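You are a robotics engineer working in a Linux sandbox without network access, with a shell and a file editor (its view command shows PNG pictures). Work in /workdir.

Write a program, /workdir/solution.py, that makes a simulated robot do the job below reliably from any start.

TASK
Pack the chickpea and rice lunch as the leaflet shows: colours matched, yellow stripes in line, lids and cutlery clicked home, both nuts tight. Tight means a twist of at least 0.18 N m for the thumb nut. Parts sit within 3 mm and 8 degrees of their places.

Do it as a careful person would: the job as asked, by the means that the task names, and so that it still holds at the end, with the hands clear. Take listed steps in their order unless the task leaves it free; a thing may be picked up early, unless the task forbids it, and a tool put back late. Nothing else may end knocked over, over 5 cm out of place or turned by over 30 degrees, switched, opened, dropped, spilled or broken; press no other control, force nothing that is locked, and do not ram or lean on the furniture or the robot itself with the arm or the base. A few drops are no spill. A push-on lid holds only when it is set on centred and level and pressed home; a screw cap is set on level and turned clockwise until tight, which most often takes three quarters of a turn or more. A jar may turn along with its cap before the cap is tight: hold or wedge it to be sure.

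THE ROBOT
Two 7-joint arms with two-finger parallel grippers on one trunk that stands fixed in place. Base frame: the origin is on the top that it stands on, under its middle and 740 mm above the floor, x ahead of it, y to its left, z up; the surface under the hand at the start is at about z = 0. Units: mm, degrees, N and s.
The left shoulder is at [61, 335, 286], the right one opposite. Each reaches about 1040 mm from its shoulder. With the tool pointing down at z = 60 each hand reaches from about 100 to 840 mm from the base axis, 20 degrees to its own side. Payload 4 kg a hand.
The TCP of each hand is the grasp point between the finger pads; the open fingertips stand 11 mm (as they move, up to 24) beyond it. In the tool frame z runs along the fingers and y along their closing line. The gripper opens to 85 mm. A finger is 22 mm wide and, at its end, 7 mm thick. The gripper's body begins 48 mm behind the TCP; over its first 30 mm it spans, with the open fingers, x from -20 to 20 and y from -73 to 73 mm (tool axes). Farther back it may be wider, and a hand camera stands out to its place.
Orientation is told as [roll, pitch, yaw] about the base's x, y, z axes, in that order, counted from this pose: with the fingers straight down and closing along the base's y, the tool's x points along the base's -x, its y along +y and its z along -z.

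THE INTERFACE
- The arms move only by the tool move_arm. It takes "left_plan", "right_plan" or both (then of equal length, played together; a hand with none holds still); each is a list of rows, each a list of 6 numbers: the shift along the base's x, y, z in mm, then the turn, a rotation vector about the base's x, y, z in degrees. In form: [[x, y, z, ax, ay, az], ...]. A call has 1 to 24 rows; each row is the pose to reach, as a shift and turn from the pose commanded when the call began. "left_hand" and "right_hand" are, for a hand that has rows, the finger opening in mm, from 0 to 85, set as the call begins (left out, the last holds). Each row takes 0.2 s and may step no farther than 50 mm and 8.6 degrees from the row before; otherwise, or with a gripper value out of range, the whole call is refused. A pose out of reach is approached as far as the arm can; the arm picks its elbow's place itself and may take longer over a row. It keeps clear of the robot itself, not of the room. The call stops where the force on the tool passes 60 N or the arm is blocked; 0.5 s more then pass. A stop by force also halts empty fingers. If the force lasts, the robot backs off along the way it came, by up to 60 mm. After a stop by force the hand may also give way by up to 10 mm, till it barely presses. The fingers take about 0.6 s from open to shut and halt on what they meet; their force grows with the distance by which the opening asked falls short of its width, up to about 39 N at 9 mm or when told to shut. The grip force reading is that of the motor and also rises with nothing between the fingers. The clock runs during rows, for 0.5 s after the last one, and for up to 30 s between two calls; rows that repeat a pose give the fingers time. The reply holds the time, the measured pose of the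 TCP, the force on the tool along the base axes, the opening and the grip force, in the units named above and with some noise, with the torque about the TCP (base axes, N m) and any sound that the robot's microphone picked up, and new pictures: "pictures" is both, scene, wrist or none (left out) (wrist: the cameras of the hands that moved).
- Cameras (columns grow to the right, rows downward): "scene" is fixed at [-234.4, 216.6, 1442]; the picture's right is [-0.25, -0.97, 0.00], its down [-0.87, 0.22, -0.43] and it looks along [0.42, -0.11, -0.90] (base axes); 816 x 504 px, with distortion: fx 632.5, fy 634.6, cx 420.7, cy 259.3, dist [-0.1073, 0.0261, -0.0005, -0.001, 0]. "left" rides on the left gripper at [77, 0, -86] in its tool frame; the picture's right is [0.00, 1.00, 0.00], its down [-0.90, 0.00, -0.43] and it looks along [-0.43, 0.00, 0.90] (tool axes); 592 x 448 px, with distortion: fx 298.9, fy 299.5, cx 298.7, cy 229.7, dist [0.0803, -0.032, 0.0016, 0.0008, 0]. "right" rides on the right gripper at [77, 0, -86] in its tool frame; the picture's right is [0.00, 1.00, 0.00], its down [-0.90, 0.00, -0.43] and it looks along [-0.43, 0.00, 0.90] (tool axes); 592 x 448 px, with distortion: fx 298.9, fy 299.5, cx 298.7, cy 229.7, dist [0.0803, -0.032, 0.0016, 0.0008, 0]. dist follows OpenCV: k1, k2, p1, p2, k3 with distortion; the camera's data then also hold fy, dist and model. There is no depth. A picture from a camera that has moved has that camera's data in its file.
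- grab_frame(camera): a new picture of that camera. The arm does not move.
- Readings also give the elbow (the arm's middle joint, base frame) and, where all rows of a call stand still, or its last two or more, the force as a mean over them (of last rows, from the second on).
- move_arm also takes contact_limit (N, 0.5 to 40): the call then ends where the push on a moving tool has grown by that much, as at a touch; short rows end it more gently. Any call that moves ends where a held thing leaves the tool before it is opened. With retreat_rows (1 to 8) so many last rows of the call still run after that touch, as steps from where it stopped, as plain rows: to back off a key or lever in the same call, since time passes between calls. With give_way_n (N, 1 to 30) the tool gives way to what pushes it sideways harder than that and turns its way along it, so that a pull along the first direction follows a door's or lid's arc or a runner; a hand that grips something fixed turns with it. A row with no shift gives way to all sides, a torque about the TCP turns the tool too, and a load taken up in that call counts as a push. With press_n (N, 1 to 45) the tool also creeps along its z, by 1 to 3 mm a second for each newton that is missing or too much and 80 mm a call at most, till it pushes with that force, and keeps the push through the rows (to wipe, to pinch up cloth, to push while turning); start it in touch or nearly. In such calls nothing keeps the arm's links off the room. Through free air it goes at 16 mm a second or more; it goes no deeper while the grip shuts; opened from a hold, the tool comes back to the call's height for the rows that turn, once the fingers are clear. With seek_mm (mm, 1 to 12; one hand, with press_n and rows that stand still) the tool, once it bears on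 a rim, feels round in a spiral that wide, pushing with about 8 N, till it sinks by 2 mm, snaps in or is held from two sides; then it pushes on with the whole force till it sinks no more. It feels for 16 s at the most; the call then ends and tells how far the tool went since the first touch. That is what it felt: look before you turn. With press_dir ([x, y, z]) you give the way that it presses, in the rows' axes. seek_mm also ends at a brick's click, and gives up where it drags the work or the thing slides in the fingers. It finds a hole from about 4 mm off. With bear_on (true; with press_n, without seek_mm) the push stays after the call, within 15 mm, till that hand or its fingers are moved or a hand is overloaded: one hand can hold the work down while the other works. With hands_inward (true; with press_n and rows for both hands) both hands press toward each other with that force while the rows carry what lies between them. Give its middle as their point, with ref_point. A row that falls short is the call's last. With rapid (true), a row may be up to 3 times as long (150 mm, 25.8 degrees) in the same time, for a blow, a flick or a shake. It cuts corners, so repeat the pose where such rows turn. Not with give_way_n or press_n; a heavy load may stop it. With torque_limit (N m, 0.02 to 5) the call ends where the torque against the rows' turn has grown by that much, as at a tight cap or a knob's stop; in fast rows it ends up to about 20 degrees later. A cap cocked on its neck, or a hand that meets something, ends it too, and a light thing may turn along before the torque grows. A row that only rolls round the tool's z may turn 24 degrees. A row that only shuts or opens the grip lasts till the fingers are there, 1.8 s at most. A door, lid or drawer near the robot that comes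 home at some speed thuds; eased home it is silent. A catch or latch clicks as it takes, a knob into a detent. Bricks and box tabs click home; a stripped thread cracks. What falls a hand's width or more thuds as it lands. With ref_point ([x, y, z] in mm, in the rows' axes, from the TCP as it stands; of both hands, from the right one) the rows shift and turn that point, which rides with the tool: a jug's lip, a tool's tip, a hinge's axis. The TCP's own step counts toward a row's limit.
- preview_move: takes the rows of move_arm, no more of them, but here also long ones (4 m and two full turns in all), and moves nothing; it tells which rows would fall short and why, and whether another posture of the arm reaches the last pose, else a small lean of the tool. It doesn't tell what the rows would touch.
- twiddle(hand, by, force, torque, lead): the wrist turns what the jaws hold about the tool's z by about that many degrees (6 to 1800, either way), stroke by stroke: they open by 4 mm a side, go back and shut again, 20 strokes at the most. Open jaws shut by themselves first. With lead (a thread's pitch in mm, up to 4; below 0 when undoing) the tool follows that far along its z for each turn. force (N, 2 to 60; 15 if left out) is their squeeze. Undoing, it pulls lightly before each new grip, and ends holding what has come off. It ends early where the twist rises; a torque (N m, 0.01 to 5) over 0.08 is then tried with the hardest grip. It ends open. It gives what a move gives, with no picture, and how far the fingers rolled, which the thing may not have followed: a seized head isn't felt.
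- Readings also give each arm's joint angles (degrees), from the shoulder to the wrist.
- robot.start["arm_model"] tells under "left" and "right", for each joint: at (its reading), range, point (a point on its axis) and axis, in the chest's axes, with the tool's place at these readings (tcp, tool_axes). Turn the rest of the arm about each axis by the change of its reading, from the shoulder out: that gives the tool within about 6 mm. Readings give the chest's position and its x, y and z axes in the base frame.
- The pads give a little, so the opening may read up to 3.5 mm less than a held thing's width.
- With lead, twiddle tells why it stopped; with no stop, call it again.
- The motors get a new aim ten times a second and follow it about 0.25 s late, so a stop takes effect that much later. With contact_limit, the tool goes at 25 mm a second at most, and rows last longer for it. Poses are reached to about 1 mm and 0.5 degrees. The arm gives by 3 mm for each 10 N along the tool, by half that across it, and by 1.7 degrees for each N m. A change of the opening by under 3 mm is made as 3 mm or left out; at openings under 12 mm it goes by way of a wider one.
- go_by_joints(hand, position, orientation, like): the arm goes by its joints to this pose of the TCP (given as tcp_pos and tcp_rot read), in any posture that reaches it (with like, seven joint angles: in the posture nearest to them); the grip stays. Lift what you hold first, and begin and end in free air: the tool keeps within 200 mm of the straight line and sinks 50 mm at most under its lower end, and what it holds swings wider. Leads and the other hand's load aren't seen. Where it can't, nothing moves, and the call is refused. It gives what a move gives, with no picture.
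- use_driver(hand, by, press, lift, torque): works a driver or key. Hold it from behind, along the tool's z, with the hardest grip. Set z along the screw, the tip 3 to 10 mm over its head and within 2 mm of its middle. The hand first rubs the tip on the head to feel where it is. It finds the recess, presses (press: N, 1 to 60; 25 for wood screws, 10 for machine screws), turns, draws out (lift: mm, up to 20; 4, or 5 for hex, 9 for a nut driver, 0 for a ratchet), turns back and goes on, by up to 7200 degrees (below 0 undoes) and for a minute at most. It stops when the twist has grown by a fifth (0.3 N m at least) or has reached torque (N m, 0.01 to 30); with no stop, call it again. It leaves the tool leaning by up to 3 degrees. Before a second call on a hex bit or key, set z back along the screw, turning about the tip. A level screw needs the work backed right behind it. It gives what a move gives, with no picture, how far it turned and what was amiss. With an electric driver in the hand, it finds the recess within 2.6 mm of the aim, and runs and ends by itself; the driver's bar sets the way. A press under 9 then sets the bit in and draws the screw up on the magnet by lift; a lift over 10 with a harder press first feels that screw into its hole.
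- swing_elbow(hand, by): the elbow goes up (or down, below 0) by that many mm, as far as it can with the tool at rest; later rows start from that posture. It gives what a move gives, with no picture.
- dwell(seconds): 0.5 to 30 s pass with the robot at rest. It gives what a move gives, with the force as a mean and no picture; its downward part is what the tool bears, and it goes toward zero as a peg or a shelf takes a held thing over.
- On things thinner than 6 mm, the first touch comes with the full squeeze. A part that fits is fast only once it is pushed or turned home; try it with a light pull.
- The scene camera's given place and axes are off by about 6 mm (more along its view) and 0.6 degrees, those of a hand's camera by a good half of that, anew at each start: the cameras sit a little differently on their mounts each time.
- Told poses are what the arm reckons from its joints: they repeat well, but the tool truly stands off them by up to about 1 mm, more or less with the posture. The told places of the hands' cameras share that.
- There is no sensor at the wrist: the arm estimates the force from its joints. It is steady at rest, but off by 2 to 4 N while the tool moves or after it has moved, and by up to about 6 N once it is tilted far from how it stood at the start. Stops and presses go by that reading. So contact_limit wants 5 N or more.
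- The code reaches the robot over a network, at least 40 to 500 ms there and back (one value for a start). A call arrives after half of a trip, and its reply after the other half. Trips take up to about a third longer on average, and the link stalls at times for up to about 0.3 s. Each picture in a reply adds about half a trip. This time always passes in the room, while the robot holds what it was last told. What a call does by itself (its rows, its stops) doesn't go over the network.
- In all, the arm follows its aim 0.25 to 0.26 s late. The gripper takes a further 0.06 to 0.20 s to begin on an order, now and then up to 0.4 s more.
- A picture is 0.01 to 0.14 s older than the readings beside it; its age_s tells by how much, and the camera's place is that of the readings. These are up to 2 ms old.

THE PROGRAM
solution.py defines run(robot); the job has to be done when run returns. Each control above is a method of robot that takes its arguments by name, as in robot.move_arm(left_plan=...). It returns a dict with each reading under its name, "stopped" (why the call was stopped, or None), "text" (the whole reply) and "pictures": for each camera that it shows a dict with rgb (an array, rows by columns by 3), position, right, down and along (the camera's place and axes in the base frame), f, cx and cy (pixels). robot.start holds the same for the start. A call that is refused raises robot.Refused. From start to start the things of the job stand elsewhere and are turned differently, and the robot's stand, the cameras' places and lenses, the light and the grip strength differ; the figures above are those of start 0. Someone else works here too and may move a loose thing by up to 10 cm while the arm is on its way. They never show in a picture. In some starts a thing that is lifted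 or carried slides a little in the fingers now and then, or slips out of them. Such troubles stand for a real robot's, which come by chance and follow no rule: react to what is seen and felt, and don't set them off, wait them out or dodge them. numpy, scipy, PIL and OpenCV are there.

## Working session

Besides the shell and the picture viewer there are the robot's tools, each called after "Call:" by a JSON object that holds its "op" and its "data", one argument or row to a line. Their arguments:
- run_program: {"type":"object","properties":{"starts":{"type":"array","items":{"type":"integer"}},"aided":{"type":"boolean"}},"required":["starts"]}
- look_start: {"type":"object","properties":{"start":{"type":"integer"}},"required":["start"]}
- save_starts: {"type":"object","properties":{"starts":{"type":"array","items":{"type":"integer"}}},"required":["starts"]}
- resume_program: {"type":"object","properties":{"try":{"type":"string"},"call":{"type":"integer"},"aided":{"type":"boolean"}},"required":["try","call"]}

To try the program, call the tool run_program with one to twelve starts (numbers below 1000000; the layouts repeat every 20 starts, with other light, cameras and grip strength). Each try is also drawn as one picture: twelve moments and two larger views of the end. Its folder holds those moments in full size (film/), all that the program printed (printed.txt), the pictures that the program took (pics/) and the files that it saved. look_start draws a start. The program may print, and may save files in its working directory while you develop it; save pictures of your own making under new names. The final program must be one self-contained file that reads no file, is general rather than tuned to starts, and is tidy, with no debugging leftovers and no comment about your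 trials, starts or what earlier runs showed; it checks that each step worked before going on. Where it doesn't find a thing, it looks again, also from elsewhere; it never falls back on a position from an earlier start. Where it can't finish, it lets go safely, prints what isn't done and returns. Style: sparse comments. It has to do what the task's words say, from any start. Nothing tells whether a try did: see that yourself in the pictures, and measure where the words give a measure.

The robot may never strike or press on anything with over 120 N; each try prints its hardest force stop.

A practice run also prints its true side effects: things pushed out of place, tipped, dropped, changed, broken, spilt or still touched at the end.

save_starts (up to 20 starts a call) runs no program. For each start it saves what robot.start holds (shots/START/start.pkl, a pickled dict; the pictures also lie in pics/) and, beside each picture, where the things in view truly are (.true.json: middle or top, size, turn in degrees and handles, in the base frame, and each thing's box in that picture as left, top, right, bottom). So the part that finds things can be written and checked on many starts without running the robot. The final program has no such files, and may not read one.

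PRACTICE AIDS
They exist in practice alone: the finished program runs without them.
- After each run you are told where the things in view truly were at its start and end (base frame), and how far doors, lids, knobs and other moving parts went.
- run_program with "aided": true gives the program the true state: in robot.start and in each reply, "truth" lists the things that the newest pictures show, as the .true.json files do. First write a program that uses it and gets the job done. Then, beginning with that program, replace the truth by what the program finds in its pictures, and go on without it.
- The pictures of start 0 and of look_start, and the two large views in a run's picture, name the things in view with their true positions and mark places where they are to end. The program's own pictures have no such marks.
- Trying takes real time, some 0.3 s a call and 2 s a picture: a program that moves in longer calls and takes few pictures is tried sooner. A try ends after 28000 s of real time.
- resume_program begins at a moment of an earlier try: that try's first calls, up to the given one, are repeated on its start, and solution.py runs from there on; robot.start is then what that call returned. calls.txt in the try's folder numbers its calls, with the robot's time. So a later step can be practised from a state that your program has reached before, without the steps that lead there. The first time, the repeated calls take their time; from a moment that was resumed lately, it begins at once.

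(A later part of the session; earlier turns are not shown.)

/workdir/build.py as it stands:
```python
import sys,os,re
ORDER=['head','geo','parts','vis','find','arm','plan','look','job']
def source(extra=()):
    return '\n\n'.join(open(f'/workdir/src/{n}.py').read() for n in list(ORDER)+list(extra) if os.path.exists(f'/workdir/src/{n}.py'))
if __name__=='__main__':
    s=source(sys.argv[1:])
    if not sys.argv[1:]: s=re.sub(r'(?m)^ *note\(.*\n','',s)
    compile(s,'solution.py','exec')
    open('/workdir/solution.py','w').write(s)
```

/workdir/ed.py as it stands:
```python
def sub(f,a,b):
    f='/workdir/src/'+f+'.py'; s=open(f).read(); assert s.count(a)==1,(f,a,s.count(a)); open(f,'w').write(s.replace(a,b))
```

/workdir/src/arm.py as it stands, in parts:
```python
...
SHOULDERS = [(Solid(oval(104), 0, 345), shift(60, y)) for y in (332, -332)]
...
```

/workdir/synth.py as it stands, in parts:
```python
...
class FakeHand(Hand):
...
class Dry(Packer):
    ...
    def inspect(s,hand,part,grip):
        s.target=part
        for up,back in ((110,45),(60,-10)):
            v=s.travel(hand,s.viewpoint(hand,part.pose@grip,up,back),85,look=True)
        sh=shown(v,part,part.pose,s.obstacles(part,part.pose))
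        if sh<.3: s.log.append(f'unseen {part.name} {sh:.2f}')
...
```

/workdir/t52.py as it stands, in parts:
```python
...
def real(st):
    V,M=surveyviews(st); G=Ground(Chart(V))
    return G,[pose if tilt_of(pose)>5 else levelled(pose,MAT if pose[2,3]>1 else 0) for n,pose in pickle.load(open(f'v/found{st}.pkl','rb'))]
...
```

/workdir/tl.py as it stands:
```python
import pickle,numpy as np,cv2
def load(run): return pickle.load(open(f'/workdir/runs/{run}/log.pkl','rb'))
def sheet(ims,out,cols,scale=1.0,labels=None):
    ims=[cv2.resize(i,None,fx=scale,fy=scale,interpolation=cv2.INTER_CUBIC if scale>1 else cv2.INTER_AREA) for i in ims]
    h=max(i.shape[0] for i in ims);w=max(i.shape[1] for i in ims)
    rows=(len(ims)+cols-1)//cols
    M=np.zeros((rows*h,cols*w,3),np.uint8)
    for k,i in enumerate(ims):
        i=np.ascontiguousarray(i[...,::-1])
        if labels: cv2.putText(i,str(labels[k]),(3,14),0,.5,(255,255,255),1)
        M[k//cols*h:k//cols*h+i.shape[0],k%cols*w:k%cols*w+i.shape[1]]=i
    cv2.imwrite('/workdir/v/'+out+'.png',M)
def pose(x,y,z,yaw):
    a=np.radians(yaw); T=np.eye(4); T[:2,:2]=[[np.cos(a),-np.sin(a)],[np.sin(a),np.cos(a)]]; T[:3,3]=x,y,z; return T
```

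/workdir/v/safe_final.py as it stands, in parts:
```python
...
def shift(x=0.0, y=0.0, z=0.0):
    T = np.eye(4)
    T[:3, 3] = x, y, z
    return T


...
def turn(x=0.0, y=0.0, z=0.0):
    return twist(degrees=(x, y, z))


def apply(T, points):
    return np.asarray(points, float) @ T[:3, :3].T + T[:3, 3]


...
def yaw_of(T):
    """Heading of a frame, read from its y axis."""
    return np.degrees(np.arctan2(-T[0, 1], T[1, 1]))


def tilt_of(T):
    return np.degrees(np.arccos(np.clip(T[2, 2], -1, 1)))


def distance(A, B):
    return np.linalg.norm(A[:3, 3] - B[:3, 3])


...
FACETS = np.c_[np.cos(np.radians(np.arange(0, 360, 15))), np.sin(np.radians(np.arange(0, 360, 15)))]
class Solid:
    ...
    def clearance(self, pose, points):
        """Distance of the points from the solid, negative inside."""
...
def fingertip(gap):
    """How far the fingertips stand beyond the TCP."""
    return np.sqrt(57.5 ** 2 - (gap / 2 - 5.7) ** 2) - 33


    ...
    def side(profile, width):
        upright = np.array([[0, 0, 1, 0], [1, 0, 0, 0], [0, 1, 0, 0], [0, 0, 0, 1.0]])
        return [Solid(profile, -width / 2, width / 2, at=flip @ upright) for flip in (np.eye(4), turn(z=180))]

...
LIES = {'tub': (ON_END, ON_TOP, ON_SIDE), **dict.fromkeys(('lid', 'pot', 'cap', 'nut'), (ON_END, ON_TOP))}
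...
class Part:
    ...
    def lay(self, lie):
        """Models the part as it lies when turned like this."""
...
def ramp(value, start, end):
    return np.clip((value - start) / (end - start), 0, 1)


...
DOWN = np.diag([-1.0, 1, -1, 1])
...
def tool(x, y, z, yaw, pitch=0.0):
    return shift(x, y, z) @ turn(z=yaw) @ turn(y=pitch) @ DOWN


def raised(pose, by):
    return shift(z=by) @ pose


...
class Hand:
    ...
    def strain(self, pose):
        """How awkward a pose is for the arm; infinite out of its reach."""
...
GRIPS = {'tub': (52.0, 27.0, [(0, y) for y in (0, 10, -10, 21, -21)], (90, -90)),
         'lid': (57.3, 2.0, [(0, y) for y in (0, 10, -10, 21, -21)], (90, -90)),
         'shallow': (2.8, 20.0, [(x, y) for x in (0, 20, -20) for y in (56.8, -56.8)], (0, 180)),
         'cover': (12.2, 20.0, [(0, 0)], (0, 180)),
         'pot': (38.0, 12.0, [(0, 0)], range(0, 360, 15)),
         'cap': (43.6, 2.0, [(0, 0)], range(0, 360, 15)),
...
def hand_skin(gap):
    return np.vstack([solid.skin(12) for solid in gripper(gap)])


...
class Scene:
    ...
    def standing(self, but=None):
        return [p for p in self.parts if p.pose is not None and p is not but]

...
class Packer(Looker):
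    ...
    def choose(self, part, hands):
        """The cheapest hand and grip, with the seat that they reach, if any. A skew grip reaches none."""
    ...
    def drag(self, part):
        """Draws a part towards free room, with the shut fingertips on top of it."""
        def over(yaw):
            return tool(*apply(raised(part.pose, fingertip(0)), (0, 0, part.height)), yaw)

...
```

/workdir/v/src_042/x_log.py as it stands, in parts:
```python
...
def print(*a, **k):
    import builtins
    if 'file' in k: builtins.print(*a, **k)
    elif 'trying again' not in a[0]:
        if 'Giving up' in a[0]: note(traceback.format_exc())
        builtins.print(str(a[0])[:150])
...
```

```bash
cd /workdir; cat src/look.py; cat src/x_moved.py; cat t60.py; cat t58.py; cat t59.py; cat t56.py
```

```text
# ---------------------------------------------------------------- getting about and looking

SURVEY = {'left': [(330, 580), (540, 450), (300, 350), (300, 120), (540, 200)],
          'right': [(300, -260), (540, -180), (520, 50), (300, -40)]}
SEATED = (0.8, 0.8, 0.01, 0.01, 0.01, 0.7)


class Looker(Scene):
    """Keeps the scene true to the pictures. One hand works at a time; the other is parked."""

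    def __init__(self, robot):
        super().__init__()
        self.robot = robot
        self.hands = [Hand(robot, 'left'), Hand(robot, 'right')]
        self.busy = None
        self.surveys, self.searches, self.vain_searches = 0, [], 0

    def travel(self, hand, goal, opening=None, look=False):
        """Goes to the goal over everything that stands in the way."""
        if self.busy not in (None, hand):
            self.travel(self.busy, self.busy.park)
        self.busy = hand
        if np.abs(hand.read('joint angles')[2:5:2]).max() > 120 and not hand.load:
            hand.unwind()
        if abs(hand.wound() - 180) > 172:
            hand.roll(hand.wound() - np.clip(hand.wound(), 40, 320))
        hand.raise_elbow()
        wary = distance(hand.aim, goal) > (90 if hand.load else 150)
        path = hand.way(goal, lambda pose: self.passes(hand, pose, wary))
        if opening and len(path) > 2 and self.room(hand.aim, opening) < 3:
            hand.follow(path[:2])
            path = path[1:]
        return hand.follow(path, opening, look)

    def viewpoint(self, hand, pose, up, back=0.0):
        """The nearest pose above the given one that is within reach and clear of things."""
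        polar = hand.polar(raised(pose, up) @ shift(x=-back))
        polar[3] = np.clip(polar[3], 20, 340)
        changes = sorted(((out, rise) for out in (0, -30, 30, -60, 60, -90) for rise in range(0, 200, 12)),
                         key=lambda c: 2 * abs(c[0]) + c[1])
        for out, rise in changes:
            pose = hand.from_polar(polar + (out, 0, rise, 0, 0, 0, 0))
            if hand.berth(pose) > APART + 16 and self.passes(hand, pose):
                return pose
        raise Trouble('there is no room to look from')

    def look_round(self, hand, pose, stations):
        """Views of a spot from several rolls of the hand and heights."""
        bearing = hand.polar(levelled(pose) @ DOWN)[1]
        return [self.travel(hand, self.viewpoint(hand, tool(*pose[:2, 3], 0, bearing + roll), height), 85, look=True)
                for roll, height in stations]

    def nearest(self, pose):
        """The hand that looks at the spot most easily."""
        return min(self.hands,
                   key=lambda h: abs(np.hypot(*(pose[:2, 3] - h.shoulder[:2])) - 440) + 120 * (h is not self.busy))

    def survey(self):
        """Views of the whole table, each time from other places."""
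        dx, dy, swing = ((0, 0, 0), (-45, 60, 30), (30, -60, -30))[self.surveys % 3]
        self.surveys += 1
        stations = [(hand, hand.polar(tool(x + dx, y + dy, 330, (90 + swing) * hand.sign)))
                    for hand in self.hands for x, y in SURVEY[hand.side]]
        return [self.travel(hand, hand.from_polar(polar), 85, look=True) for hand, polar in stations]

    def take_stock(self):
        for hand in self.hands[::-1]:
            hand.unwind()
            hand.follow(hand.route(hand.park, lambda pose: self.passes(hand, pose)), 85)
        views = self.survey()
        for hand in self.hands:
            hand.mat = balance([view for view in views if view.mount is hand.mount])
        self.ground = Ground(Chart(views))
        self.fixtures += self.ground.backdrop
        while any(p.pose is None for p in self.parts) and self.surveys < 3:
            views += self.survey()
            self.gather(Chart(views))
        for hand, part in ((self.hands[1], self.cover), (self.hands[0], self.deep)):
            if not any(self.calibrate(hand, part) for _ in range(3)):
                raise Trouble(f'the {hand.side} camera gave no clear views of the {part.name}')
        self.review(views, [p for p in self.standing() if p not in (self.deep, self.cover)])
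        self.gather(Chart(views))

    def gather(self, chart, far=False):
        """Searches for the missing parts on the table, the big ones first."""
        for group in (self.parts[:3], self.parts[3:], self.parts):
            search(chart, [p for p in group if p.pose is None], self.standing(), far | self.ground.beyond)

    def review(self, views, parts):
        """Measures those of the parts that the views show, and forgets those that are gone."""
        for part in parts:
            obstacles = self.obstacles(part, part.pose)
            best = best_views(views, part, part.pose, obstacles)
            if shown(best[0], part, part.pose, obstacles) > 0.7:
                pose, support = fit(part, best, part.pose, FLAT if part.colour == 'teal' else FREE, (3, 1.5), obstacles)
                part.pose = pose
                if support < 0.3:
                    note('gone', part.name, pose, support)
                    part.lose(pose)

    def calibrate(self, hand, part):
        """Finds how the camera truly sits on the hand, from views of a part all round."""
        if part.pose is None:
            self.locate(part)
        views = self.look_round(hand, part.pose, ((320, 196), (230, 136), (140, 196), (50, 136)))
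        guess, obstacles = levelled(part.pose, MAT), self.obstacles(part, part.pose)

        def pose(x):
            hand.mount[:] = x[6:]
            return guess @ twist(x[:3], x[3:6])

        x, support, _ = align(lambda x: [Sighting(v, part, pose(x), obstacles) for v in views],
                              lambda x: [inv(inv(pose(x)) @ v.pose) for v in views],
                              (8, 8, 0.01, 0.02, 0.02, 3, 4, 4, 4, 0.5, 0.5, 0.5), (8, 5, 3, 1.5, 1, 1))
        part.pose = pose(x)
        note('mount', hand.side, x, support, part.pose)
        if support < 0.5:
            hand.mount[:] = 0
            part.lose(guess)
        return support >= 0.5

    def locate(self, part):
        """Looks for a part round the place where it was last, then in and on the box, then all over the table."""
        views = []
        self.searches.append(part)
        if part.last is not None and self.searches.count(part) % 3:
            views = self.look_round(self.nearest(part.last), part.last, ((110, 270), (250, 270)))
            self.pick_out(part, views, 280)
        if part.pose is None:
            self.pick_out(part, views + self.survey(), np.inf)
        note('located', part.name, part.lie[:3, 2], part.pose)
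        self.vain_searches = (self.vain_searches + 1) * (part.pose is None)
        if part.pose is None:
            raise Trouble(f'the {part.name} is nowhere to be seen')

    def pick_out(self, part, views, reach):
        """Searches the views within reach of where the part was last: the table first, then the box."""
        chart = Chart(views)
        far = part.last is not None and np.hypot(chart.x - part.last[0, 3], chart.y - part.last[1, 3]) > reach
        self.review(views, [p for p in self.loose() if p.pose is not None])
        self.gather(chart, far)
        if part.pose is None and part.last is not None and self.deep.pose is not None:
            self.search_box(part, chart, far)

    def search_box(self, part, chart, far):
        tier = max((p for p in self.packed if p.colour == 'teal'), key=lambda p: p.pose[2, 3])
        levels = {round(p.pose[2, 3] + (FLOOR if p.kind in ('deep', 'shallow') else p.height))
                  for p in self.packed if p.pose[2, 3] >= tier.pose[2, 3] and p.kind != 'nut'}
        levels |= {round(seat.pose[2, 3]) for seat in self.seats(part)}
        taken = far | ~chart.footprint(self.deep, self.deep.pose, 25)
        for twin in (p for p in self.packed if p.name == part.name):
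            taken |= chart.footprint(twin, twin.pose, 14)
        search(chart, [part], self.packed, taken, levels)
        if part.pose is None and part.kind == 'tub':
            # It may have one end up on the tier's wall.
            obstacles = [(p.solids[0], p.pose) for p in self.packed]
            offers = spot(chart, part.lay(np.eye(4)), obstacles, taken, [MAT + (FLOOR + DEEP) / 2], (35, -35))
            part.pose = max(offers, key=lambda offer: offer[0], default=[None])[-1]

    def measure(self, part, views, obstacles):
        """The pose of a loose part. Away from the mat's edge it takes good evidence to think it leaning."""
        def best(guesses, spread):
            return max((fit(part, views, guess, spread, (6, 3, 1.5, 1), obstacles) for guess in guesses), key=lambda f: f[1])

        on_mat = self.ground.mat[self.ground.chart.footprint(part, part.pose, 8)].all()
        flat = best([levelled(part.pose, z) @ turn(z=yaw) for z in ((MAT,) if on_mat else (MAT, 0))
                     for yaw in ((0, 180) if part.kind in CUTLERY else (0,))], FLAT)
        rolled = [levelled(flat[0], MAT / 2) @ turn(x=roll) for roll in (-30, 30) if part.kind in CUTLERY and not on_mat]
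        free = best([part.pose, flat[0], *rolled], FREE)
        note('measure', part.name, *free, *flat, on_mat)
        return flat if flat[1] > free[1] - (0.15 if on_mat else 0.02) else free

    def move_box(self, pose):
        change = pose @ inv(self.deep.pose)
        for part in self.packed:
            part.pose = change @ part.pose

    def measure_box(self, views):
        """Fits everything that is packed so far as one body; tells whether it is still there."""
        near = [(p.solids[0], p.pose) for p in self.loose() if p.pose is not None and distance(p.pose, self.deep.pose) < 250]
        pose, support = fit(Assembly(self.packed), views, levelled(self.deep.pose, MAT), (3, 3, 0.01, 0.01, 0.01, 2),
                            (4, 2, 1), near)
        note('box', pose, inv(self.deep.pose) @ pose, support)
        if support > 0.3:
            self.move_box(pose)
        return support > 0.3

    def measure_seat(self, views, seat):
        """Fits just the shape that guides the load into its seat."""
        others = [(s, p.pose) for p in self.packed if p is not seat.guide for s in p.solids if s.colour != 'steel']
        pose, support = fit(seat.guide, views, seat.host.pose, SEATED, (2, 1, 1), others)
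        note('guide', seat.guide.name, inv(seat.host.pose) @ pose, support)
        if support > 0.4:
            seat.host.pose = pose

    def find_box(self):
        """Looks for the box after it has been moved, from other sides if need be."""
        hand, box, views = self.nearest(self.deep.pose), Assembly(self.packed), []
        stack = copy.copy(self.deep)
        stack.height = sum(part.height for part in self.packed if part.colour == 'teal')
        stack.looks = {'black'}.union(*((part.colour, *part.looks) for part in self.packed))
        for rolls in ((110, 250), (180, 40, 320)):
            views += self.look_round(hand, self.deep.pose, [(roll, 330) for roll in rolls])
            guesses = [guess @ turn(z=180 * (guess[:3, 0] @ self.deep.pose[:3, 0] < 0))
                       for _, guess in Chart(views).candidates(stack, np.zeros_like(self.ground.beyond))]
            pose, support = max((fit(box, views, guess, FLAT, (10, 6, 3, 1.5)) for guess in [self.deep.pose] + guesses),
                                key=lambda result: result[1])
            note('find box', pose, support)
            if support > 0.4:
                self.move_box(levelled(pose, MAT))
                self.box_moved = False
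                return
        raise Trouble('the box is nowhere to be seen')
_P4 = Packer
class Packer(_P4):
    def pack(s):
        white = next(p for p in s.parts if p.name == 'white tub')
        white.pose = shift(474, 202, 10) @ turn(z=-90)
        review = s.review
        s.review = lambda views, parts: review(views, [p for p in parts if p is not white])
        gather = s.gather
        def first(chart, far=False):
            if s.deep.pose is None: s.deep.pose = shift(473, 160, MAT) @ turn(z=-90)
            gather(chart, far)
        s.gather = first
        s.take_stock()
        white.pose = s.seats(white)[0].pose; s.packed.append(white)
        s.install([p for p in s.loose() if p.kind == 'tub'])
_run2 = run
def run(robot):
    robot.start.setdefault('pictures', dict()).update(robot.grab_frame(camera='scene')['pictures'])
    _run2(robot)
from lib import *
tub=shift(126.6,429.8,0.3)@turn(z=42.5)
def G(y,z,yaw,pitch):
    best=None
    for c,g in grips(Part('tub','red')):
        if abs(g[1,3]-y)<.3 and abs(g[2,3]-z)<.3 and abs(wrap(yaw_of(g)-yaw))<1 and abs(180-tilt_of(g)-pitch)<1: return g
rows=[('R short12',-13.4,42.9,-90,40),('R short13',-13.4,42.9,90,40),('R short9',-31.4,45,90,30),('R short13',-31.4,45,-90,30),('R ?',-3.4,42.9,90,40),('R ?',-34.4,42.9,90,40),('L ok',-23.4,42.9,90,40)]
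S=Solid(oval(104),0,345)
def show(n,p,gap):
    at=shift(60,332)
    d=[min(S.clearance(at,apply(p,s.skin(6)))) for s in gripper(gap)]
    ax=[np.hypot(*(apply(p,(0,0,-k))[:2]-(61,335))) for k in (0,40,80,120,160,240,310)]
    print(n,np.round(p[:3,3]),'fingers %.0f'%min(d[:11]),'body',np.round(d[11:]),'axis',np.round(ax))
for n,*a in rows: show(n,raised(tub@G(*a),60),66)
V=runviews('044_start143')
for k in (26,27,28,29,30,31,32,33,37,39,40,41,42): show(f'view{k} {V[k].side}',V[k].tool,V[k].gap)
from synth import *
import synth,t52
synth.layout=lambda seed,X=None: t52.real(seed)
J=Dry(3)
tub=next(p for p in J.parts if p.name=='red tub'); white=next(p for p in J.parts if p.name=='white tub')
white.pose=J.seats(white)[0].pose; J.packed.append(white)
tub.pose=shift(135,428,0)@turn(z=42)
f=lambda w:'[%.0f %.0f %.0f y%.0f t%.0f]'%(*w[:3,3],yaw_of(w),180-tilt_of(w))
J.fetch([tub]); J.deliver(J.busy)
for side,path in J.paths:
    h=J.hands[side=='right']
    print(side,len(path),f(path[0]),'->',f(path[-1]),'top',max(p[2,3] for p in path).round())
    if len(path)>2: print('    ',' '.join(f(p)+'%.0f'%min(99,h.strain(p)) for p in path[1:-1:max(1,len(path)//6)]))
print(J.log)
"""parts set near a shoulder: how high do the routes climb?  t59.py a b"""
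from synth import *
import synth,t52
from scipy.spatial import cKDTree
REAL={st:t52.real(st) for st in (3,6,11)}
f=lambda w:'[%.0f %.0f %.0f y%.0f t%.0f]'%(*w[:3,3],yaw_of(w),180-tilt_of(w))
def case(seed):
    r=np.random.default_rng(seed); st=(3,6,11)[seed%3]
    synth.layout=lambda s,X=None: REAL[st]
    J=Dry(st); name=['red tub','white lid','red tub','fork','nut','green cap','blue pot'][seed%7]
    part=next(p for p in J.parts if p.name==name)
    while True:
        side=1 if part.kind in('tub','lid') else r.choice([1,-1])
        a=np.radians(r.uniform(-65,65)); d=r.uniform(85,140)
        T=shift(60+d*np.cos(a),332*side+d*np.sin(a),0)@turn(z=r.uniform(0,360)); w=apply(T,part.skin)[:,:2]
        if np.hypot(*(w-(60,332*side)).T).min()>62 and T[0,3]>95: break
    for p in J.standing(part):
        if cKDTree(apply(p.pose,p.skin)[:,:2]).query(w)[0].min()<15: p.pose=shift(2000,2000)@p.pose
    part.pose=rest(part,T,J.ground.level)
    c=J.choose(part,J.hands)
    if not c.hand: return f'{seed} {name} {f(T@DOWN)} NOGRIP'
    try:
        J.fetch([part]); J.set_aside=True; J.deliver(J.busy); ok=''
    except Trouble as t: ok=str(t)
    tops=[int(max(p[2,3] for p in path)) for s,path in J.paths if len(path)>2][1:]
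    ends=[int(path[-1][2,3]) for s,path in J.paths][:2]
    return f"{seed} {name} {f(T@DOWN)} {c.hand.side[0]} {f(part.last@c.skew@c.grip) if part.last is not None else ''} views {ends} tops {tops} {ok} {[l for l in J.log if not l.startswith('down')]}"
if __name__=='__main__':
    for l in Pool(2).imap(case,range(int(sys.argv[1]),int(sys.argv[2]))): print(l,flush=True)
"""top views of the hidden layers: t56.py RUN start:x:y:yaw ..."""
import sys,glob,json,cv2,numpy as np
from lib import *
run=sys.argv[1]; ims=[]
for a in sys.argv[2:]:
    st,x,y,yaw=a.split(':'); D=shift(float(x),float(y),0)@turn(z=float(yaw))
    V=[]
    for f in sorted(glob.glob(f'runs/{run}_start{st}/pics/*.json')):
        if 'scene' in f: continue
        p=json.load(open(f))
        if 'position' not in p or np.hypot(p['position'][0]-float(x),p['position'][1]-float(y))>190: continue
        p['rgb']=cv2.imread(f[:-4]+'png')[...,::-1]
        A=np.stack([p['right'],p['down'],p['along']],1)@CAMERA[:3,:3].T
        V.append(View(p,np.array(p['position'])-A@CAMERA[:3,3],85,np.zeros(6),(.18,.32,4.8)))
    gx,gy=np.meshgrid(np.arange(-130,130,.8),np.arange(80,-80,-.8))
    def top(v,z): 
        uv=v.project(apply(D,np.stack([gx,gy,0*gx+z],-1))); return v.sample(uv)*v.within(uv)[...,None]
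    def share(v,c,px,py,z,r):
        P=apply(D,[(px+i,py+j,z) for i in np.linspace(-r,r,7) for j in np.linspace(-r,r,7)]); uv=v.project(P)[None]
        return float((v.sample(uv,v.mask(c))*v.clear(uv)).mean())
    s1=[min(share(v,'red',42,30,60,14),share(v,'red',42,-30,60,14),share(v,'white',-42,30,60,14)+.2,share(v,'white',-42,-30,60,14)+.2) for v in V]
    s2=[min(share(v,c,*at,106,11) for c,at in RINGS.items()) for v in V]
    pick=lambda s:[v for v,k in zip(V,s) if k>0.9*max(s)][-1]
    last=V[-1]
    row=[top(pick(s1),60),top(pick(s2),106),top(last,124)]
    im=np.ascontiguousarray(np.hstack(row).astype(np.uint8)); cv2.putText(im,st,(4,18),0,.6,(255,255,0),2); ims.append(im)
if len(ims)%2: ims.append(0*ims[0])
cv2.imwrite('v/a.png',np.vstack([np.hstack(ims[k:k+2]) for k in range(0,len(ims),2)])[...,::-1])
```

```bash
cd /workdir; cat v/dry.txt | tail -3; ps aux | grep -c python; nproc; ls runs | tail -15; grep -v "^  " runs/044*/printed.txt | head -80
```

```text
15 ok rows 1879 {'counter': (161, (260, 750, 380)), 'sheet': (115, (260, 750, 380)), 'carton': (36, (306, -716, 342))}  65s
16 ok rows 1894 {'counter': (92, (187, 426, 47)), 'sheet': (115, (260, 750, 380)), 'carton': (36, (306, -716, 342))} down red tub; down nut 70s
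17 ok rows 1724 {'counter': (90, (269, 633, 114)), 'sheet': (115, (260, 750, 380)), 'carton': (35, (502, -632, 341))} down nut 53s
5
2
042_start138
042_start139
042_start140
042_start144
042_start146
043_start131
043_start132
043_start134
043_start141
043_start142
043_start143
043_start145
043_start147
043_start148
044_start143
Not done: the shallow is not packed; the cover is not packed; the white lid is not packed; the red lid is not packed; the orange cap is not packed; th
```

```bash
cd /workdir; grep -n "TABLE" src/*.py | head; tail -30 runs/043_start143/printed.txt | cut -c1-220; sed -n 228,262p runs/043_start143/calls.txt | cut -c1-200; cat src/x_log.py; cat synth.py | head -150
```

```text
src/find.py:4:TABLE = (20.0, 720.0, -560.0, 820.0)
src/find.py:12:    def __init__(self, views, bounds=TABLE):
src/plan.py:153:        off_table = (points[:, 1] < TABLE[2]) | (points[:, 1] > TABLE[3])
the red tub is not between the fingers; trying again
the right arm cannot get there; trying again
the right arm cannot get there; trying again
there is no room to look from; trying again
the right arm cannot get there; trying again
the right arm cannot get there; trying again
the right arm cannot get there; trying again
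the right arm cannot get there; trying again
the left arm cannot get there; trying again
the left arm cannot get there; trying again
the right arm cannot get there; trying again
the right arm cannot get there; trying again
the left arm cannot get there; trying again
the right arm cannot get there; trying again
the red tub slipped out of the fingers; trying again
Giving up: the red tub could not be packed.
Not done: the shallow is not packed; the cover is not packed; the white lid is not packed; the red lid is not packed; the red tub is not packed; the orange cap is not packed; the blue cap is not packed; the yellow cap is
228 444.7 s move_arm
229 445.1 s preview_move
230 446.4 s move_arm
231 446.4 s preview_move
232 446.5 s preview_move
233 447.4 s move_arm
234 449.5 s move_arm
235 451.1 s move_arm
236 453.1 s move_arm
237 453.9 s preview_move
238 456.4 s move_arm
239 456.5 s preview_move
240 462.1 s move_arm
241 463.2 s move_arm
242 465.1 s swing_elbow
243 465.2 s preview_move
244 470.5 s move_arm
245 472.1 s move_arm
246 474.5 s preview_move
247 477.9 s move_arm
248 478.0 s preview_move
249 480.6 s move_arm
250 481.0 s preview_move
251 483.6 s move_arm
252 483.8 s preview_move
253 486.4 s move_arm
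254 486.8 s preview_move
255 489.4 s move_arm
256 489.6 s preview_move
257 492.1 s move_arm
258 492.5 s preview_move
259 495.1 s move_arm
260 495.2 s preview_move
261 497.8 s move_arm
262 498.2 s preview_move
import pickle, re, traceback
_LOG = open('log.txt', 'w'); _VIEWS = []
def _f(w):
    if isinstance(w, np.ndarray) and w.shape == (4, 4):
        r = rotvec(w @ DOWN if w[2, 2] < 0 else w)
        return '[%.1f %.1f %.1f y%.1f t%.1f]' % (*w[:3, 3], yaw_of(w), min(tilt_of(w), 180 - tilt_of(w)))
    if isinstance(w, np.ndarray): return '(' + ' '.join('%.2f' % v for v in w.ravel()) + ')'
    if isinstance(w, (float, np.floating)): return '%.2f' % w
    return str(w)
def note(*words):
    print(' '.join(_f(w) for w in words), file=_LOG, flush=True)
class Spy:
    def __init__(s, robot): s.r = robot; s.start = robot.start; s.Refused = robot.Refused; s.n = 0; s.calls = open('replies.txt', 'w')
    def __getattr__(s, name):
        f = getattr(s.r, name)
        def call(**k):
            s.n += 1; r = f(**k)
            o = {a: b for a, b in k.items() if not a.endswith('_plan')}
            print(s.n, name, o, '=>', r.get('text'), file=s.calls, flush=True)
            m = re.findall(r'(?im)^.*(?:sound|heard|click|thud|crack).*$', r.get('text', ''))
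            if (r.get('stopped') and 'as much as was asked' not in r['stopped']) or m: note('  call', s.n, name, str(r.get('stopped'))[:110], [x[-120:] for x in m])
            s.last = r
            return r
        return call
_view = Hand.view
def _logged_view(self):
    v = _view(self)
    ok, jpg = cv2.imencode('.png', self.reply['pictures'][self.side]['rgb'])
    pic = dict(self.reply['pictures'][self.side], rgb=jpg)
    _VIEWS.append(dict(side=self.side, pic=pic, tcp=self.pose[:3, 3].copy(), gap=self.read('finger_gap'), mount=self.mount.copy(), mat=v.mat, call=self.robot.n,
                       load=self.load and self.load.name, hold=self.hold, parts=[(p.name, p.pose, p in _JOB[0].packed) for p in _JOB[0].parts] if _JOB else None,
                       lies=[p.lie for p in _JOB[0].parts] if _JOB else None))
    note('  view', len(_VIEWS) - 1, 'call', self.robot.n, self.side, self.pose, self.pose[:3, 3] - self.aim[:3, 3], [round(j) for j in self.read('joint angles')])
    return v
Hand.view = _logged_view
_JOB = []
def _finish():
    pickle.dump(_VIEWS, open('views.pkl', 'wb'))
_run = run
_Packer = Packer
class Packer(_Packer):
    def __init__(s, robot):
        super().__init__(robot); _JOB.append(s)
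def print(*a, **k):
    import builtins
    if 'file' in k: builtins.print(*a, **k)
    elif 'trying again' not in a[0]:
        if 'Giving up' in a[0]: note(traceback.format_exc())
        builtins.print(str(a[0])[:150])
def run(robot):
    import time; t0 = time.process_time()
    try: _run(Spy(robot))
    except Exception:
        note(traceback.format_exc()); print('CRASH', traceback.format_exc()[-300:])
    note('cpu', time.process_time() - t0)
    _finish()
from lib import *
import lib, sys
from scipy.spatial import cKDTree
from multiprocessing import Pool
OBS={}
for st in range(20):
    F=pickle.load(open(f'v/found{st}.pkl','rb')); deep=F[0][1]
    frame=shift(*deep[:2,3])@turn(z=wrap(yaw_of(deep)+90,180))
    for k,(n,p) in zip(kit(),F): OBS.setdefault(k.name if k.kind in('tub','lid') else k.kind,[]).append(inv(frame)@p)
def rest(part,pose,level):
    pts=np.vstack([apply(s.at,np.c_[s.points*f,np.full(len(s.points),s.low)]) for s in part.solids if not s.hole for f in (1,.8,.6,.4,.2)])
    c=np.r_[0,0,part.height/2]
    if len(set(level(apply(pose,pts))))==1: return levelled(pose,level(apply(pose,pts))[0])
    best=None
    for ax in ('x','y'):
        for a in sorted(np.arange(-24,24.1,1),key=abs):
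            P=shift(*pose[:2,3])@turn(**{ax:a})@turn(z=yaw_of(pose)); w=apply(P,pts); P[2,3]=(level(w)-w[:,2]).max()
            h=apply(P,c)[2]
            if best is None or h<best[0]-1e-6: best=(h,P)
    return best[1]
def layout(seed,X=None):
    r=np.random.default_rng(seed)
    X=X or r.choice([423,473,473,473]); Y=r.choice([60,110,160,160,160,210]); D=shift(X+r.normal(0,3),Y+r.normal(0,8))
    G=Ground.__new__(Ground); G.chart=c=Chart([]); dx,dy=D[:2,3]
    foot,left,right=dx+93,dy-5,dy-433
    G.backdrop=[(Solid([(foot,0),(foot+200,0),(foot+200,290),(foot+90,290)],-left,-right,at=turn(x=90)),np.eye(4))]
    G.beyond=(c.x>foot)&(c.y<left+.5*(c.x-foot))
    on=(c.x>dx-284)&(c.x<dx+190)&(abs(c.y-dy)<436); G.bare=~on; G.mat=on&~G.beyond
    K=kit(); P=[shift(dx,dy,MAT)@turn(z=-90+180*(r.random()<.15)+r.normal(0,.7))]; pts=[apply(P[0],K[0].skin)[:,:2]]
    for k in K[1:]:
        O=OBS[k.name if k.kind in('tub','lid') else k.kind]; xy=np.array([o[:2,3] for o in O])
        for t in range(2000):
            o=O[r.integers(len(O))]; q=np.clip(o[:2,3]+r.normal(0,12+t/20,2),xy.min(0)-8,xy.max(0)+8)
            yaw=yaw_of(o)+r.normal(0,10)+180*r.integers(2) if k.kind=='cover' or r.random()<.3 else r.uniform(0,360)
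            p=D@shift(*q,MAT)@turn(z=yaw); w=apply(p,k.skin)[:,:2]
            if (w[:,0]>foot-5)[w[:,1]<left+5].any() or min(np.hypot(*(w-(60,s*332)).T).min() for s in(1,-1))<62: continue
            T=cKDTree(w); hull=cv2.convexHull(np.float32(w))
            if all(T.query(a)[0].min()>13 and cv2.pointPolygonTest(hull,tuple(map(float,a.mean(0))),0)<0 and cv2.pointPolygonTest(cv2.convexHull(np.float32(a)),tuple(map(float,w.mean(0))),0)<0 for a in pts): break
        else: return layout(seed+100000,X)
        P.append(rest(k,p,G.level)); pts.append(w)
    return G,P
class R:
    start=pickle.load(open('shots/0/start.pkl','rb'))
    class Refused(Exception): pass
class FakeHand(Hand):
    gap=85
    def read(s,n):
        if n=='joint angles': return [0]*7
        if n=='finger_gap': return GRIPS[s.load.kind][0] if s.load else s.gap
        return super().read(n)
    def wound(s): return s.polar(s.aim)[3]
    def raise_elbow(s): pass
    def reaches(s,path):
        s.job.paths.append((s.side,path)); return True
    def play(s,poses,opening=None,look=False,**o):
        if opening is not None: s.gap=opening
        s.aim=s.pose=poses[-1]; s.heard=False
    def follow(s,path,opening=None,look=False,step=42.):
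        if opening is not None: s.gap=opening
        J=s.job
        for p in paced(path,step)[::2]:
            d=J.room(p,s.read('finger_gap'),s.load or J.target)
            if d<1:
                import inspect
                sk=apply(p,hand_skin(round(s.read('finger_gap')))); fx=[k for k,(so,at) in enumerate(J.fixtures) if so.clearance(at,sk).min()<1]
                who=min((q for q in J.standing(s.load or J.target)),key=lambda q:min(so.clearance(q.pose,sk).min() for so in q.solids)).name
                ph=[f.function for f in inspect.stack()[1:4]]
                J.log.append(f'HIT {J.target.name}/{fx or who} {ph} {s.side} {d:.0f} {np.round(p[:3,3]).astype(int)} y{yaw_of(p):.0f} t{180-tilt_of(p):.0f}'); break
        s.aim=s.pose=path[-1]
        if look: return s.view()
    def view(s):
        s.seen=copy.copy(VIEW); s.seen.tool=s.pose; s.seen.gap=int(s.read('finger_gap')); s.seen.load=[]; return s.seen
VIEW=View(R.start['pictures']['left'],(0,0,0),85,np.zeros(6),np.zeros(3))
class Dry(Packer):
    def __init__(s,seed,X=None):
        super().__init__(R); s.hands=[FakeHand(R,'left'),FakeHand(R,'right')]; s.log=[]; s.paths=[]; s.target=s.deep
        for h in s.hands: h.job=s; h.aim=h.pose=h.park
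        s.ground,P=layout(seed,X); s.fixtures+=s.ground.backdrop
        for p,q in zip(s.parts,P): p.pose=q
        s.first=P
    def take_stock(s):
        for hand,part in ((s.hands[1],s.cover),(s.hands[0],s.deep)): s.look_round(hand,part.pose,((320,196),(230,136),(140,196),(50,136)))
    def inspect(s,hand,part,grip):
        s.target=part
        for up,back in ((110,45),(60,-10)):
            v=s.travel(hand,s.viewpoint(hand,part.pose@grip,up,back),85,look=True)
        sh=shown(v,part,part.pose,s.obstacles(part,part.pose))
        if sh<.3: s.log.append(f'unseen {part.name} {sh:.2f}')
    def grasp(s,hand,part,grip,skew):
        width,pose=GRIPS[part.kind][0],part.pose@skew@grip
        s.travel(hand,raised(pose,60),width+14); hand.go(raised(pose,25)); hand.play([pose]); hand.reaches([raised(pose,60),pose])
        hand.load,hand.hold=part,inv(grip); part.lose(part.pose)
        s.set_aside=tilt_of(part.last if part.kind=='nut' else skew)>1; hand.play([raised(pose,25)])
    def put_down(s,hand):
        s.log.append(f'down {hand.load.name}'); part=hand.load; pose=s.clearing(hand)@inv(hand.hold)
        with s.attempt(hand,part,pose): s.travel(hand,raised(pose,60)); hand.play([pose])
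        s.release(hand); part.pose=levelled(part.pose,MAT)
    def check_hold(s,h,v): return True
    def measure_box(s,v): return True
    def measure_seat(s,*a): pass
    def lower(s,hand,seat): hand.play([seat.pose@inv(hand.hold)])
    def press(s,h): return True
    def run_down(s,hand,seat):
        nut=hand.load; hand.load,nut.pose=None,seat.pose; s.packed.append(nut); hand.play([raised(hand.aim,40)])
    def tighten_both(s): pass
    def check_seat(s,hand,part,seat):
        part.pose=seat.pose; s.travel(hand,s.viewpoint(hand,tool(*seat.pose[:3,3],yaw_of(hand.aim)),100,0),85); s.packed.append(part)
    def make_room(s,part):
        s.log.append(f'ROOM {part.name}{np.round(part.pose[:2,3]).astype(int)}t{tilt_of(part.pose):.0f}'); super().make_room(part)
    def locate(s,part): part.pose=part.last
    def report(s,t): s.log.append('T:'+str(t))
def one(a):
    t0=time.time(); J=Dry(*a)
    try: J.pack(); ok='ok'
    except Trouble as t: ok='FAIL '+str(t)
    L=[l for k,l in enumerate(J.log) if l not in J.log[:k]]
    return a[0],ok,np.round(J.first[0][:2,3]).astype(int),len(J.log),L,time.time()-t0
if __name__=='__main__':
    a,b=map(int,sys.argv[1:3]); X=int(sys.argv[3]) if len(sys.argv)>3 else None
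    for seed,ok,d,n,L,t in Pool(2).imap(one,[(k,X) for k in range(a,b)]): print(seed,ok,d,n,f'{t:.0f}s','; '.join(L)[:400],flush=True)
```

```bash
cd /workdir; export OMP_NUM_THREADS=1 OPENBLAS_NUM_THREADS=1; cp -r src v/src_044; cat > e4.py <<'EOF'
from ed import sub
sub('arm', '''    def bend(self, pose):
''', '''    def crowds(self, pose, gap):
        """Whether the hand is nearer to the other shoulder than the robot lets it come."""
        solid, at = SHOULDERS[self.sign > 0]
        return distance(pose, at) < 500 and solid.clearance(at, apply(pose, hand_skin(round(gap)))).min() < 12

    def bend(self, pose):
''')
sub('job', '''        if least < 1.5 or failed > 1.9 or self.room(pose, GRIPS[part.kind][0], part) < 0:
''', '''        if least < 1.5 or failed > 1.9 or self.room(pose, GRIPS[part.kind][0], part) < 0 or hand.crowds(pose, opening):
''')
sub('job', '''        def over(yaw):
            return tool(*apply(raised(part.pose, fingertip(0)), (0, 0, part.height)), yaw)

        hand, yaw = min(product(self.hands, range(0, 360, 30)),
                        key=lambda o: o[0].strain(over(o[1])) + 8 * ramp(self.room(over(o[1]), 0, part), 8, 0))
        self.inspect(hand, part, inv(part.pose) @ over(yaw))
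        pose = over(yaw)
        if hand.strain(pose) == np.inf or self.room(pose, 0, part) < 1.5 or self.choose(part, self.hands).hand:
            return
''', '''        def over(yaw, pitch):
            return tool(*apply(part.pose, (0, 0, part.height)), yaw, pitch) @ shift(z=-fingertip(0))

        def effort(hand, yaw, pitch):
            pose = over(yaw, pitch)
            room = self.room(pose, 0, part)
            if room < 1.5 or hand.crowds(pose, 0):
                return np.inf
            return hand.strain(pose) + abs(pitch) / 15 + 8 * ramp(room, 8, 0)

        hand, *lean = min(product(self.hands, range(0, 360, 30), (0, 20, -20, 40, -40)), key=lambda way: effort(*way))
        self.inspect(hand, part, inv(part.pose) @ over(*lean))
        if effort(hand, *lean) == np.inf or self.choose(part, self.hands).hand:
            return
        pose = over(*lean)
''')
EOF
python3 e4.py; cat > t61.py <<'EOF'
"""tipped tub beside the left shoulder: grips and drags"""
from synth import *
import synth,t52
REAL=t52.real(3)
synth.layout=lambda s,X=None: REAL
f=lambda w:'[%.0f %.0f %.0f y%.0f t%.0f]'%(*w[:3,3],yaw_of(w),180-tilt_of(w))
def case(seed):
    r=np.random.default_rng(seed)
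    J=Dry(3); name=['red tub','red tub','white lid','blue pot','green cap','nut'][seed%6]
    part=next(p for p in J.parts if p.name==name)
    part.lay(LIES[part.kind][r.integers(len(LIES[part.kind]))])
    while True:
        a=np.radians(r.uniform(-75,75)); d=r.uniform(85,180)
        T=shift(60+d*np.cos(a),332+d*np.sin(a),0)@turn(z=r.uniform(0,360)); w=apply(T,part.skin)[:,:2]
        if np.hypot(*(w-(60,332)).T).min()>56 and T[0,3]>80: break
    for p in J.standing(part):
        if cKDTree(apply(p.pose,p.skin)[:,:2]).query(w)[0].min()<15: p.pose=shift(2000,2000)@p.pose
    part.pose=T; J.searches.append(part); out=f'{seed} {name} lie{np.round(part.lie[:3,2])} {f(T@DOWN)}'
    for k in range(7):
        c=J.choose(part,J.hands)
        if c.hand: return out+f' GRIP after {k}: {c.hand.side[0]} {f(part.pose@c.grip)} cost {c.cost:.1f} {J.log}'
        moves=[]
        def feel(self,goal,limit,step=2.):
            moves.append(goal)
            if len(moves)==1: self.aim=self.pose=raised(goal,15)
            else: self.aim=self.pose=goal
            return True
        FakeHand.feel=feel
        p0=part.pose
        try: J.drag(part)
        except Trouble as t: return out+' TROUBLE '+str(t)
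        if len(moves)<2: return out+f' NODRAG after {k} {J.log}'
        part.pose=shift(*(moves[1]@inv(moves[0]))[:2,3])@p0; out+=f' {J.busy.side[0]}t{180-tilt_of(moves[0]):.0f}'
    return out+' STILL '+f(part.pose@DOWN)
if __name__=='__main__':
    for l in Pool(2).imap(case,range(int(sys.argv[1]),int(sys.argv[2]))): print(l[:260],flush=True)
EOF
cat lib.py | head -20; time python3 t61.py 0 30
```

```text
import build,os
def note(*a): pass
for _n in build.ORDER:
    _f=f'/workdir/src/{_n}.py'
    if os.path.exists(_f): exec(compile(open(_f).read(),_f,'exec'))
from tl import load,sheet
import pickle,time
np.set_printoptions(precision=2,suppress=True,linewidth=170)
def oldviews(L):
    M={'left':np.zeros(6),'right':np.zeros(6)}; out=[]
    for t,c,r in L:
        if t=='truth': continue
        p=r['pictures'][c]; A=np.stack([p['right'],p['down'],p['along']],1)@CAMERA[:3,:3].T
        v=View(p,p['position']-A@CAMERA[:3,3],85,M[c],(.18,.32,4.8)); v.tag=t; v.side=c; out.append(v)
    return out,M
def draw(view,items,S=3,box=None,pad=25,hand=False):
    im=cv2.resize(view.rgb.astype(np.uint8),None,fx=S,fy=S,interpolation=cv2.INTER_CUBIC); U=[]
    for part,pose,obs in items:
        s=Sighting(view,part,pose,obs)
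        if not s.expected: continue
0 red tub lie[ 0. -1.  0.] [177 458 0 y-142 t0] GRIP after 0: l [202 477 45 y-142 t24] cost 5.7 []
1 red tub lie[ 0.  0. -1.] [98 423 0 y-18 t0] lt40 GRIP after 1: l [141 430 32 y-18 t55] cost 2.2 []
2 white lid lie[ 0.  0. -1.] [200 250 0 y33 t0] GRIP after 0: l [231 270 26 y-147 t35] cost 4.6 []
3 blue pot lie[ 0.  0. -1.] [184 230 0 y-150 t0] GRIP after 0: r [197 229 25 y-0 t55] cost 1.6 []
4 green cap lie[ 0.  0. -1.] [238 337 0 y29 t0] GRIP after 0: l [246 337 28 y179 t35] cost 2.1 []
5 nut lie[ 0.  0. -1.] [153 429 0 y103 t0] GRIP after 0: l [153 440 28 y-92 t35] cost 1.2 []
6 red tub lie[ 0.  0. -1.] [170 284 0 y135 t0] GRIP after 0: r [195 259 37 y135 t35] cost 0.3 []
7 red tub lie[ 0. -1.  0.] [140 469 0 y81 t0] GRIP after 0: l [146 503 43 y-99 t35] cost 0.3 []
8 white lid lie[ 0.  0. -1.] [94 442 0 y-76 t0] lt40 lt40 lt20 lt20 lt20 lt20 lt20 STILL [103 514 0 y-76 t0]
9 blue pot lie[1. 0. 0.] [181 257 0 y-80 t0] GRIP after 0: r [183 245 29 y-80 t55] cost 1.3 []
10 green cap lie[ 0.  0. -1.] [178 219 0 y54 t0] GRIP after 0: r [191 214 26 y-21 t55] cost 2.1 []
11 nut lie[1. 0. 0.] [202 332 0 y10 t0] GRIP after 0: l [219 335 30 y-170 t35] cost 2.8 []
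12 red tub lie[ 0.  0. -1.] [159 291 0 y-119 t0] GRIP after 0: l [176 323 36 y-119 t40] cost 2.5 []
13 red tub lie[ 0. -1.  0.] [157 462 0 y94 t0] GRIP after 0: l [155 493 45 y-86 t24] cost 8.0 []
14 white lid lie[1. 0. 0.] [202 278 0 y-50 t0] GRIP after 0: r [214 264 89 y-50 t55] cost 0.2 []
15 blue pot lie[ 0.  0. -1.] [140 419 0 y16 t0] GRIP after 0: r [149 410 26 y-44 t55] cost 2.1 []
16 green cap lie[ 0.  0. -1.] [152 315 0 y125 t0] GRIP after 0: r [165 309 25 y-25 t55] cost 0.7 []
17 nut lie[ 0.  0. -1.] [147 225 0 y133 t0] GRIP after 0: r [154 217 28 y133 t30] cost 0.9 []
18 red tub lie[ 0. -1.  0.] [154 392 0 y30 t0] GRIP after 0: l [184 410 43 y-150 t35] cost 0.6 []
19 red tub lie[ 0.  0. -1.] [109 432 0 y22 t0] GRIP after 0: l [141 445 37 y-158 t35] cost 1.0 []
20 white lid lie[ 0.  0. -1.] [104 476 0 y162 t0] lt20 GRIP after 1: l [126 478 25 y162 t40] cost 4.7 []
21 blue pot lie[1. 0. 0.] [207 374 0 y32 t0] GRIP after 0: l [214 379 33 y-148 t35] cost 1.0 []
22 green cap lie[ 0.  0. -1.] [126 266 0 y-125 t0] GRIP after 0: r [139 261 24 y-20 t55] cost 0.4 []
23 nut lie[1. 0. 0.] [151 367 0 y41 t0] GRIP after 0: l [163 378 30 y-139 t35] cost 3.3 []
24 red tub lie[ 0.  0. -1.] [195 298 0 y-178 t0] GRIP after 0: l [230 299 37 y-178 t35] cost 0.4 []
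25 red tub lie[ 0.  0. -1.] [87 232 0 y-3 t0] GRIP after 0: r [122 230 37 y177 t35] cost 0.3 []
26 white lid lie[ 0.  0. -1.] [154 432 0 y-132 t0] rt40 rt40 GRIP after 2: l [185 491 26 y-132 t24] cost 8.4 []
27 blue pot lie[1. 0. 0.] [145 287 0 y116 t0] GRIP after 0: r [148 281 33 y116 t24] cost 5.7 []
28 green cap lie[ 0.  0. -1.] [144 465 0 y12 t0] GRIP after 0: l [147 473 26 y-108 t35] cost 0.5 []
29 nut lie[ 0.  0. -1.] [194 334 0 y95 t0] GRIP after 0: r [196 320 27 y-85 t55] cost 2.2 []
real	0m6.464s
user	0m11.278s
sys	0m0.211s
```

```bash
cd /workdir; export OMP_NUM_THREADS=1 OPENBLAS_NUM_THREADS=1; cat > e5.py <<'EOF'
from ed import sub
sub('job', '''        way = max((shift(*20 * out) for out in FACETS),
                  key=lambda way: min(solid.clearance(at, apply(way, rim)).min() for solid, at in walls))
''', '''        way = max((shift(*20 * out) for out in FACETS),
                  key=lambda way: min(40, *(solid.clearance(at, apply(way, rim)).min() for solid, at in walls))
                  - 0.2 * distance(way @ part.pose, self.deep.pose))
''')
EOF
python3 e5.py; time python3 t61.py 0 200 | grep -v "GRIP after 0"; python3 build.py x_log x_moved; grep -n "slip\|left the" runs/043_start143/calls.txt | head; sed -n 195,228p runs/043_start143/calls.txt | tr '\n' ';'; head -5 runs/044_start143/calls.txt; grep -n "=====\|TROUBLE" runs/044_start143/log.txt | head -30
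```

```text
1 red tub lie[ 0.  0. -1.] [98 423 0 y-18 t0] lt40 GRIP after 1: l [146 428 32 y-18 t55] cost 2.2 []
8 white lid lie[ 0.  0. -1.] [94 442 0 y-76 t0] lt40 lt40 lt20 lt20 GRIP after 4: l [167 401 23 y-76 t60] cost 7.1 []
20 white lid lie[ 0.  0. -1.] [104 476 0 y162 t0] lt20 lt20 GRIP after 2: l [156 492 22 y-18 t55] cost 1.6 []
26 white lid lie[ 0.  0. -1.] [154 432 0 y-132 t0] rt40 rt40 GRIP after 2: l [210 459 26 y-132 t12] cost 9.1 []
60 red tub lie[1. 0. 0.] [89 247 0 y-3 t0] rt20 GRIP after 1: r [113 229 84 y-3 t55] cost 0.0 []
63 blue pot lie[1. 0. 0.] [89 432 0 y-178 t0] lt40 GRIP after 1: l [104 451 30 y-178 t40] cost 8.9 []
78 red tub lie[ 0. -1.  0.] [122 451 0 y-59 t0] lt40 GRIP after 1: l [158 402 36 y-59 t60] cost 3.1 []
80 white lid lie[ 0.  0. -1.] [87 248 0 y-146 t0] rt20 GRIP after 1: l [135 256 23 y34 t50] cost 5.8 []
91 red tub lie[ 0. -1.  0.] [138 475 0 y105 t0] lt20 GRIP after 1: l [163 421 36 y-75 t60] cost 5.3 []
95 nut lie[1. 0. 0.] [110 426 0 y137 t0] lt40 lt40 lt20 lt20 lt20 lt20 GRIP after 6: l [210 449 30 y137 t30] cost 10.2 ["HIT nut/white tub ['go', 'drag', 'case'] left 1 [132 474  49] y-120 t40"]
101 nut lie[1. 0. 0.] [209 275 0 y-147 t0] rt20 GRIP after 1: r [207 263 31 y-147 t12] cost 7.7 []
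105 blue pot lie[1. 0. 0.] [86 422 0 y-178 t0] lt40 lt40 GRIP after 2: l [111 459 31 y-178 t35] cost 8.2 []
108 red tub lie[1. 0. 0.] [150 365 0 y126 t0] rt40 GRIP after 1: r [179 358 82 y-54 t60] cost 5.0 []
113 nut lie[1. 0. 0.] [120 254 0 y-140 t0] rt20 GRIP after 1: r [150 258 28 y40 t24] cost 9.1 []
119 nut lie[1. 0. 0.] [194 425 0 y52 t0] lt20 lt20 GRIP after 2: l [231 457 31 y-128 t12] cost 7.9 []
126 red tub lie[1. 0. 0.] [97 416 0 y-8 t0] lt40 GRIP after 1: l [117 432 88 y172 t40] cost 2.3 []
144 red tub lie[1. 0. 0.] [106 228 0 y33 t0] rt20 GRIP after 1: l [137 241 84 y33 t55] cost 2.9 []
148 green cap lie[1. 0. 0.] [214 352 0 y-119 t0] rt20 GRIP after 1: l [203 369 33 y-119 t40] cost 5.9 []
156 red tub lie[ 0. -1.  0.] [85 241 0 y26 t0] rt20 GRIP after 1: l [131 242 38 y26 t55] cost 2.8 []
172 green cap lie[1. 0. 0.] [123 458 0 y110 t0] lt20 lt20 lt20 lt20 GRIP after 4: l [194 482 37 y-70 t24] cost 6.4 []
192 red tub lie[ 0. -1.  0.] [111 469 0 y96 t0] lt40 lt20 lt40 GRIP after 3: l [156 467 45 y-84 t24] cost 6.7 []
195 376.0 s preview_move;196 377.7 s move_arm;197 378.6 s preview_move;198 378.7 s preview_move;199 379.6 s preview_move;200 385.7 s move_arm;201 391.1 s move_arm;202 393.4 s move_arm;203 393.5 s preview_move;204 399.0 s move_arm;205 399.7 s move_arm;206 399.9 s preview_move;207 401.2 s move_arm;208 401.7 s preview_move;209 401.9 s preview_move;210 402.7 s preview_move;211 407.9 s move_arm;212 408.1 s preview_move;213 413.6 s move_arm;214 419.1 s move_arm;215 420.9 s move_arm;216 421.0 s preview_move;217 422.8 s move_arm;218 423.6 s preview_move;219 423.7 s preview_move;220 424.5 s preview_move;221 429.9 s move_arm;222 435.3 s move_arm;223 436.8 s move_arm;224 436.9 s preview_move;225 442.4 s move_arm;226 443.2 s move_arm;227 443.3 s preview_move;228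 444.7 s move_arm;1 1.1 s move_arm
2 5.1 s go_by_joints
3 10.4 s move_arm
4 12.0 s move_arm
5 13.0 s move_arm
29:===== red tub 13.89 right [0.0 -13.4 42.9 y-90.0 t40.0] 8.00 False
33:TROUBLE the right arm cannot get there
34:===== red tub 13.53 right [-0.0 -13.4 42.9 y90.0 t40.0] 8.00 False
38:TROUBLE the right arm cannot get there
39:===== red tub 14.91 right [-0.0 -31.4 45.0 y90.0 t30.0] 8.00 False
43:TROUBLE the right arm cannot get there
44:===== red tub 14.99 right [0.0 -31.4 45.0 y-90.0 t30.0] 8.00 False
48:TROUBLE the right arm cannot get there
49:===== red tub 15.72 right [0.0 -13.4 42.9 y-90.0 t40.0] 8.00 False
53:TROUBLE the right arm cannot get there
54:===== red tub 15.88 right [-0.0 -3.4 42.9 y90.0 t40.0] 8.00 False
58:TROUBLE the right arm cannot get there
59:===== red tub 16.29 right [-0.0 -34.4 42.9 y90.0 t40.0] 0.00 False
63:TROUBLE the right arm cannot get there
64:===== red tub 16.57 left [-0.0 -23.4 42.9 y90.0 t40.0] 15.00 False
74:===== red tub 2.09 left [0.0 -21.0 47.8 y90.0 t0.0] 0.00 True
89:===== red tub 2.32 left [0.0 -21.0 47.8 y90.0 t0.0] 0.00 True
99:TROUBLE the red tub slipped out of the fingers
103:===== red tub 2.57 left [0.0 21.0 47.8 y90.0 t0.0] 0.00 True
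real	0m25.977s
user	0m49.717s
sys	0m0.211s
```

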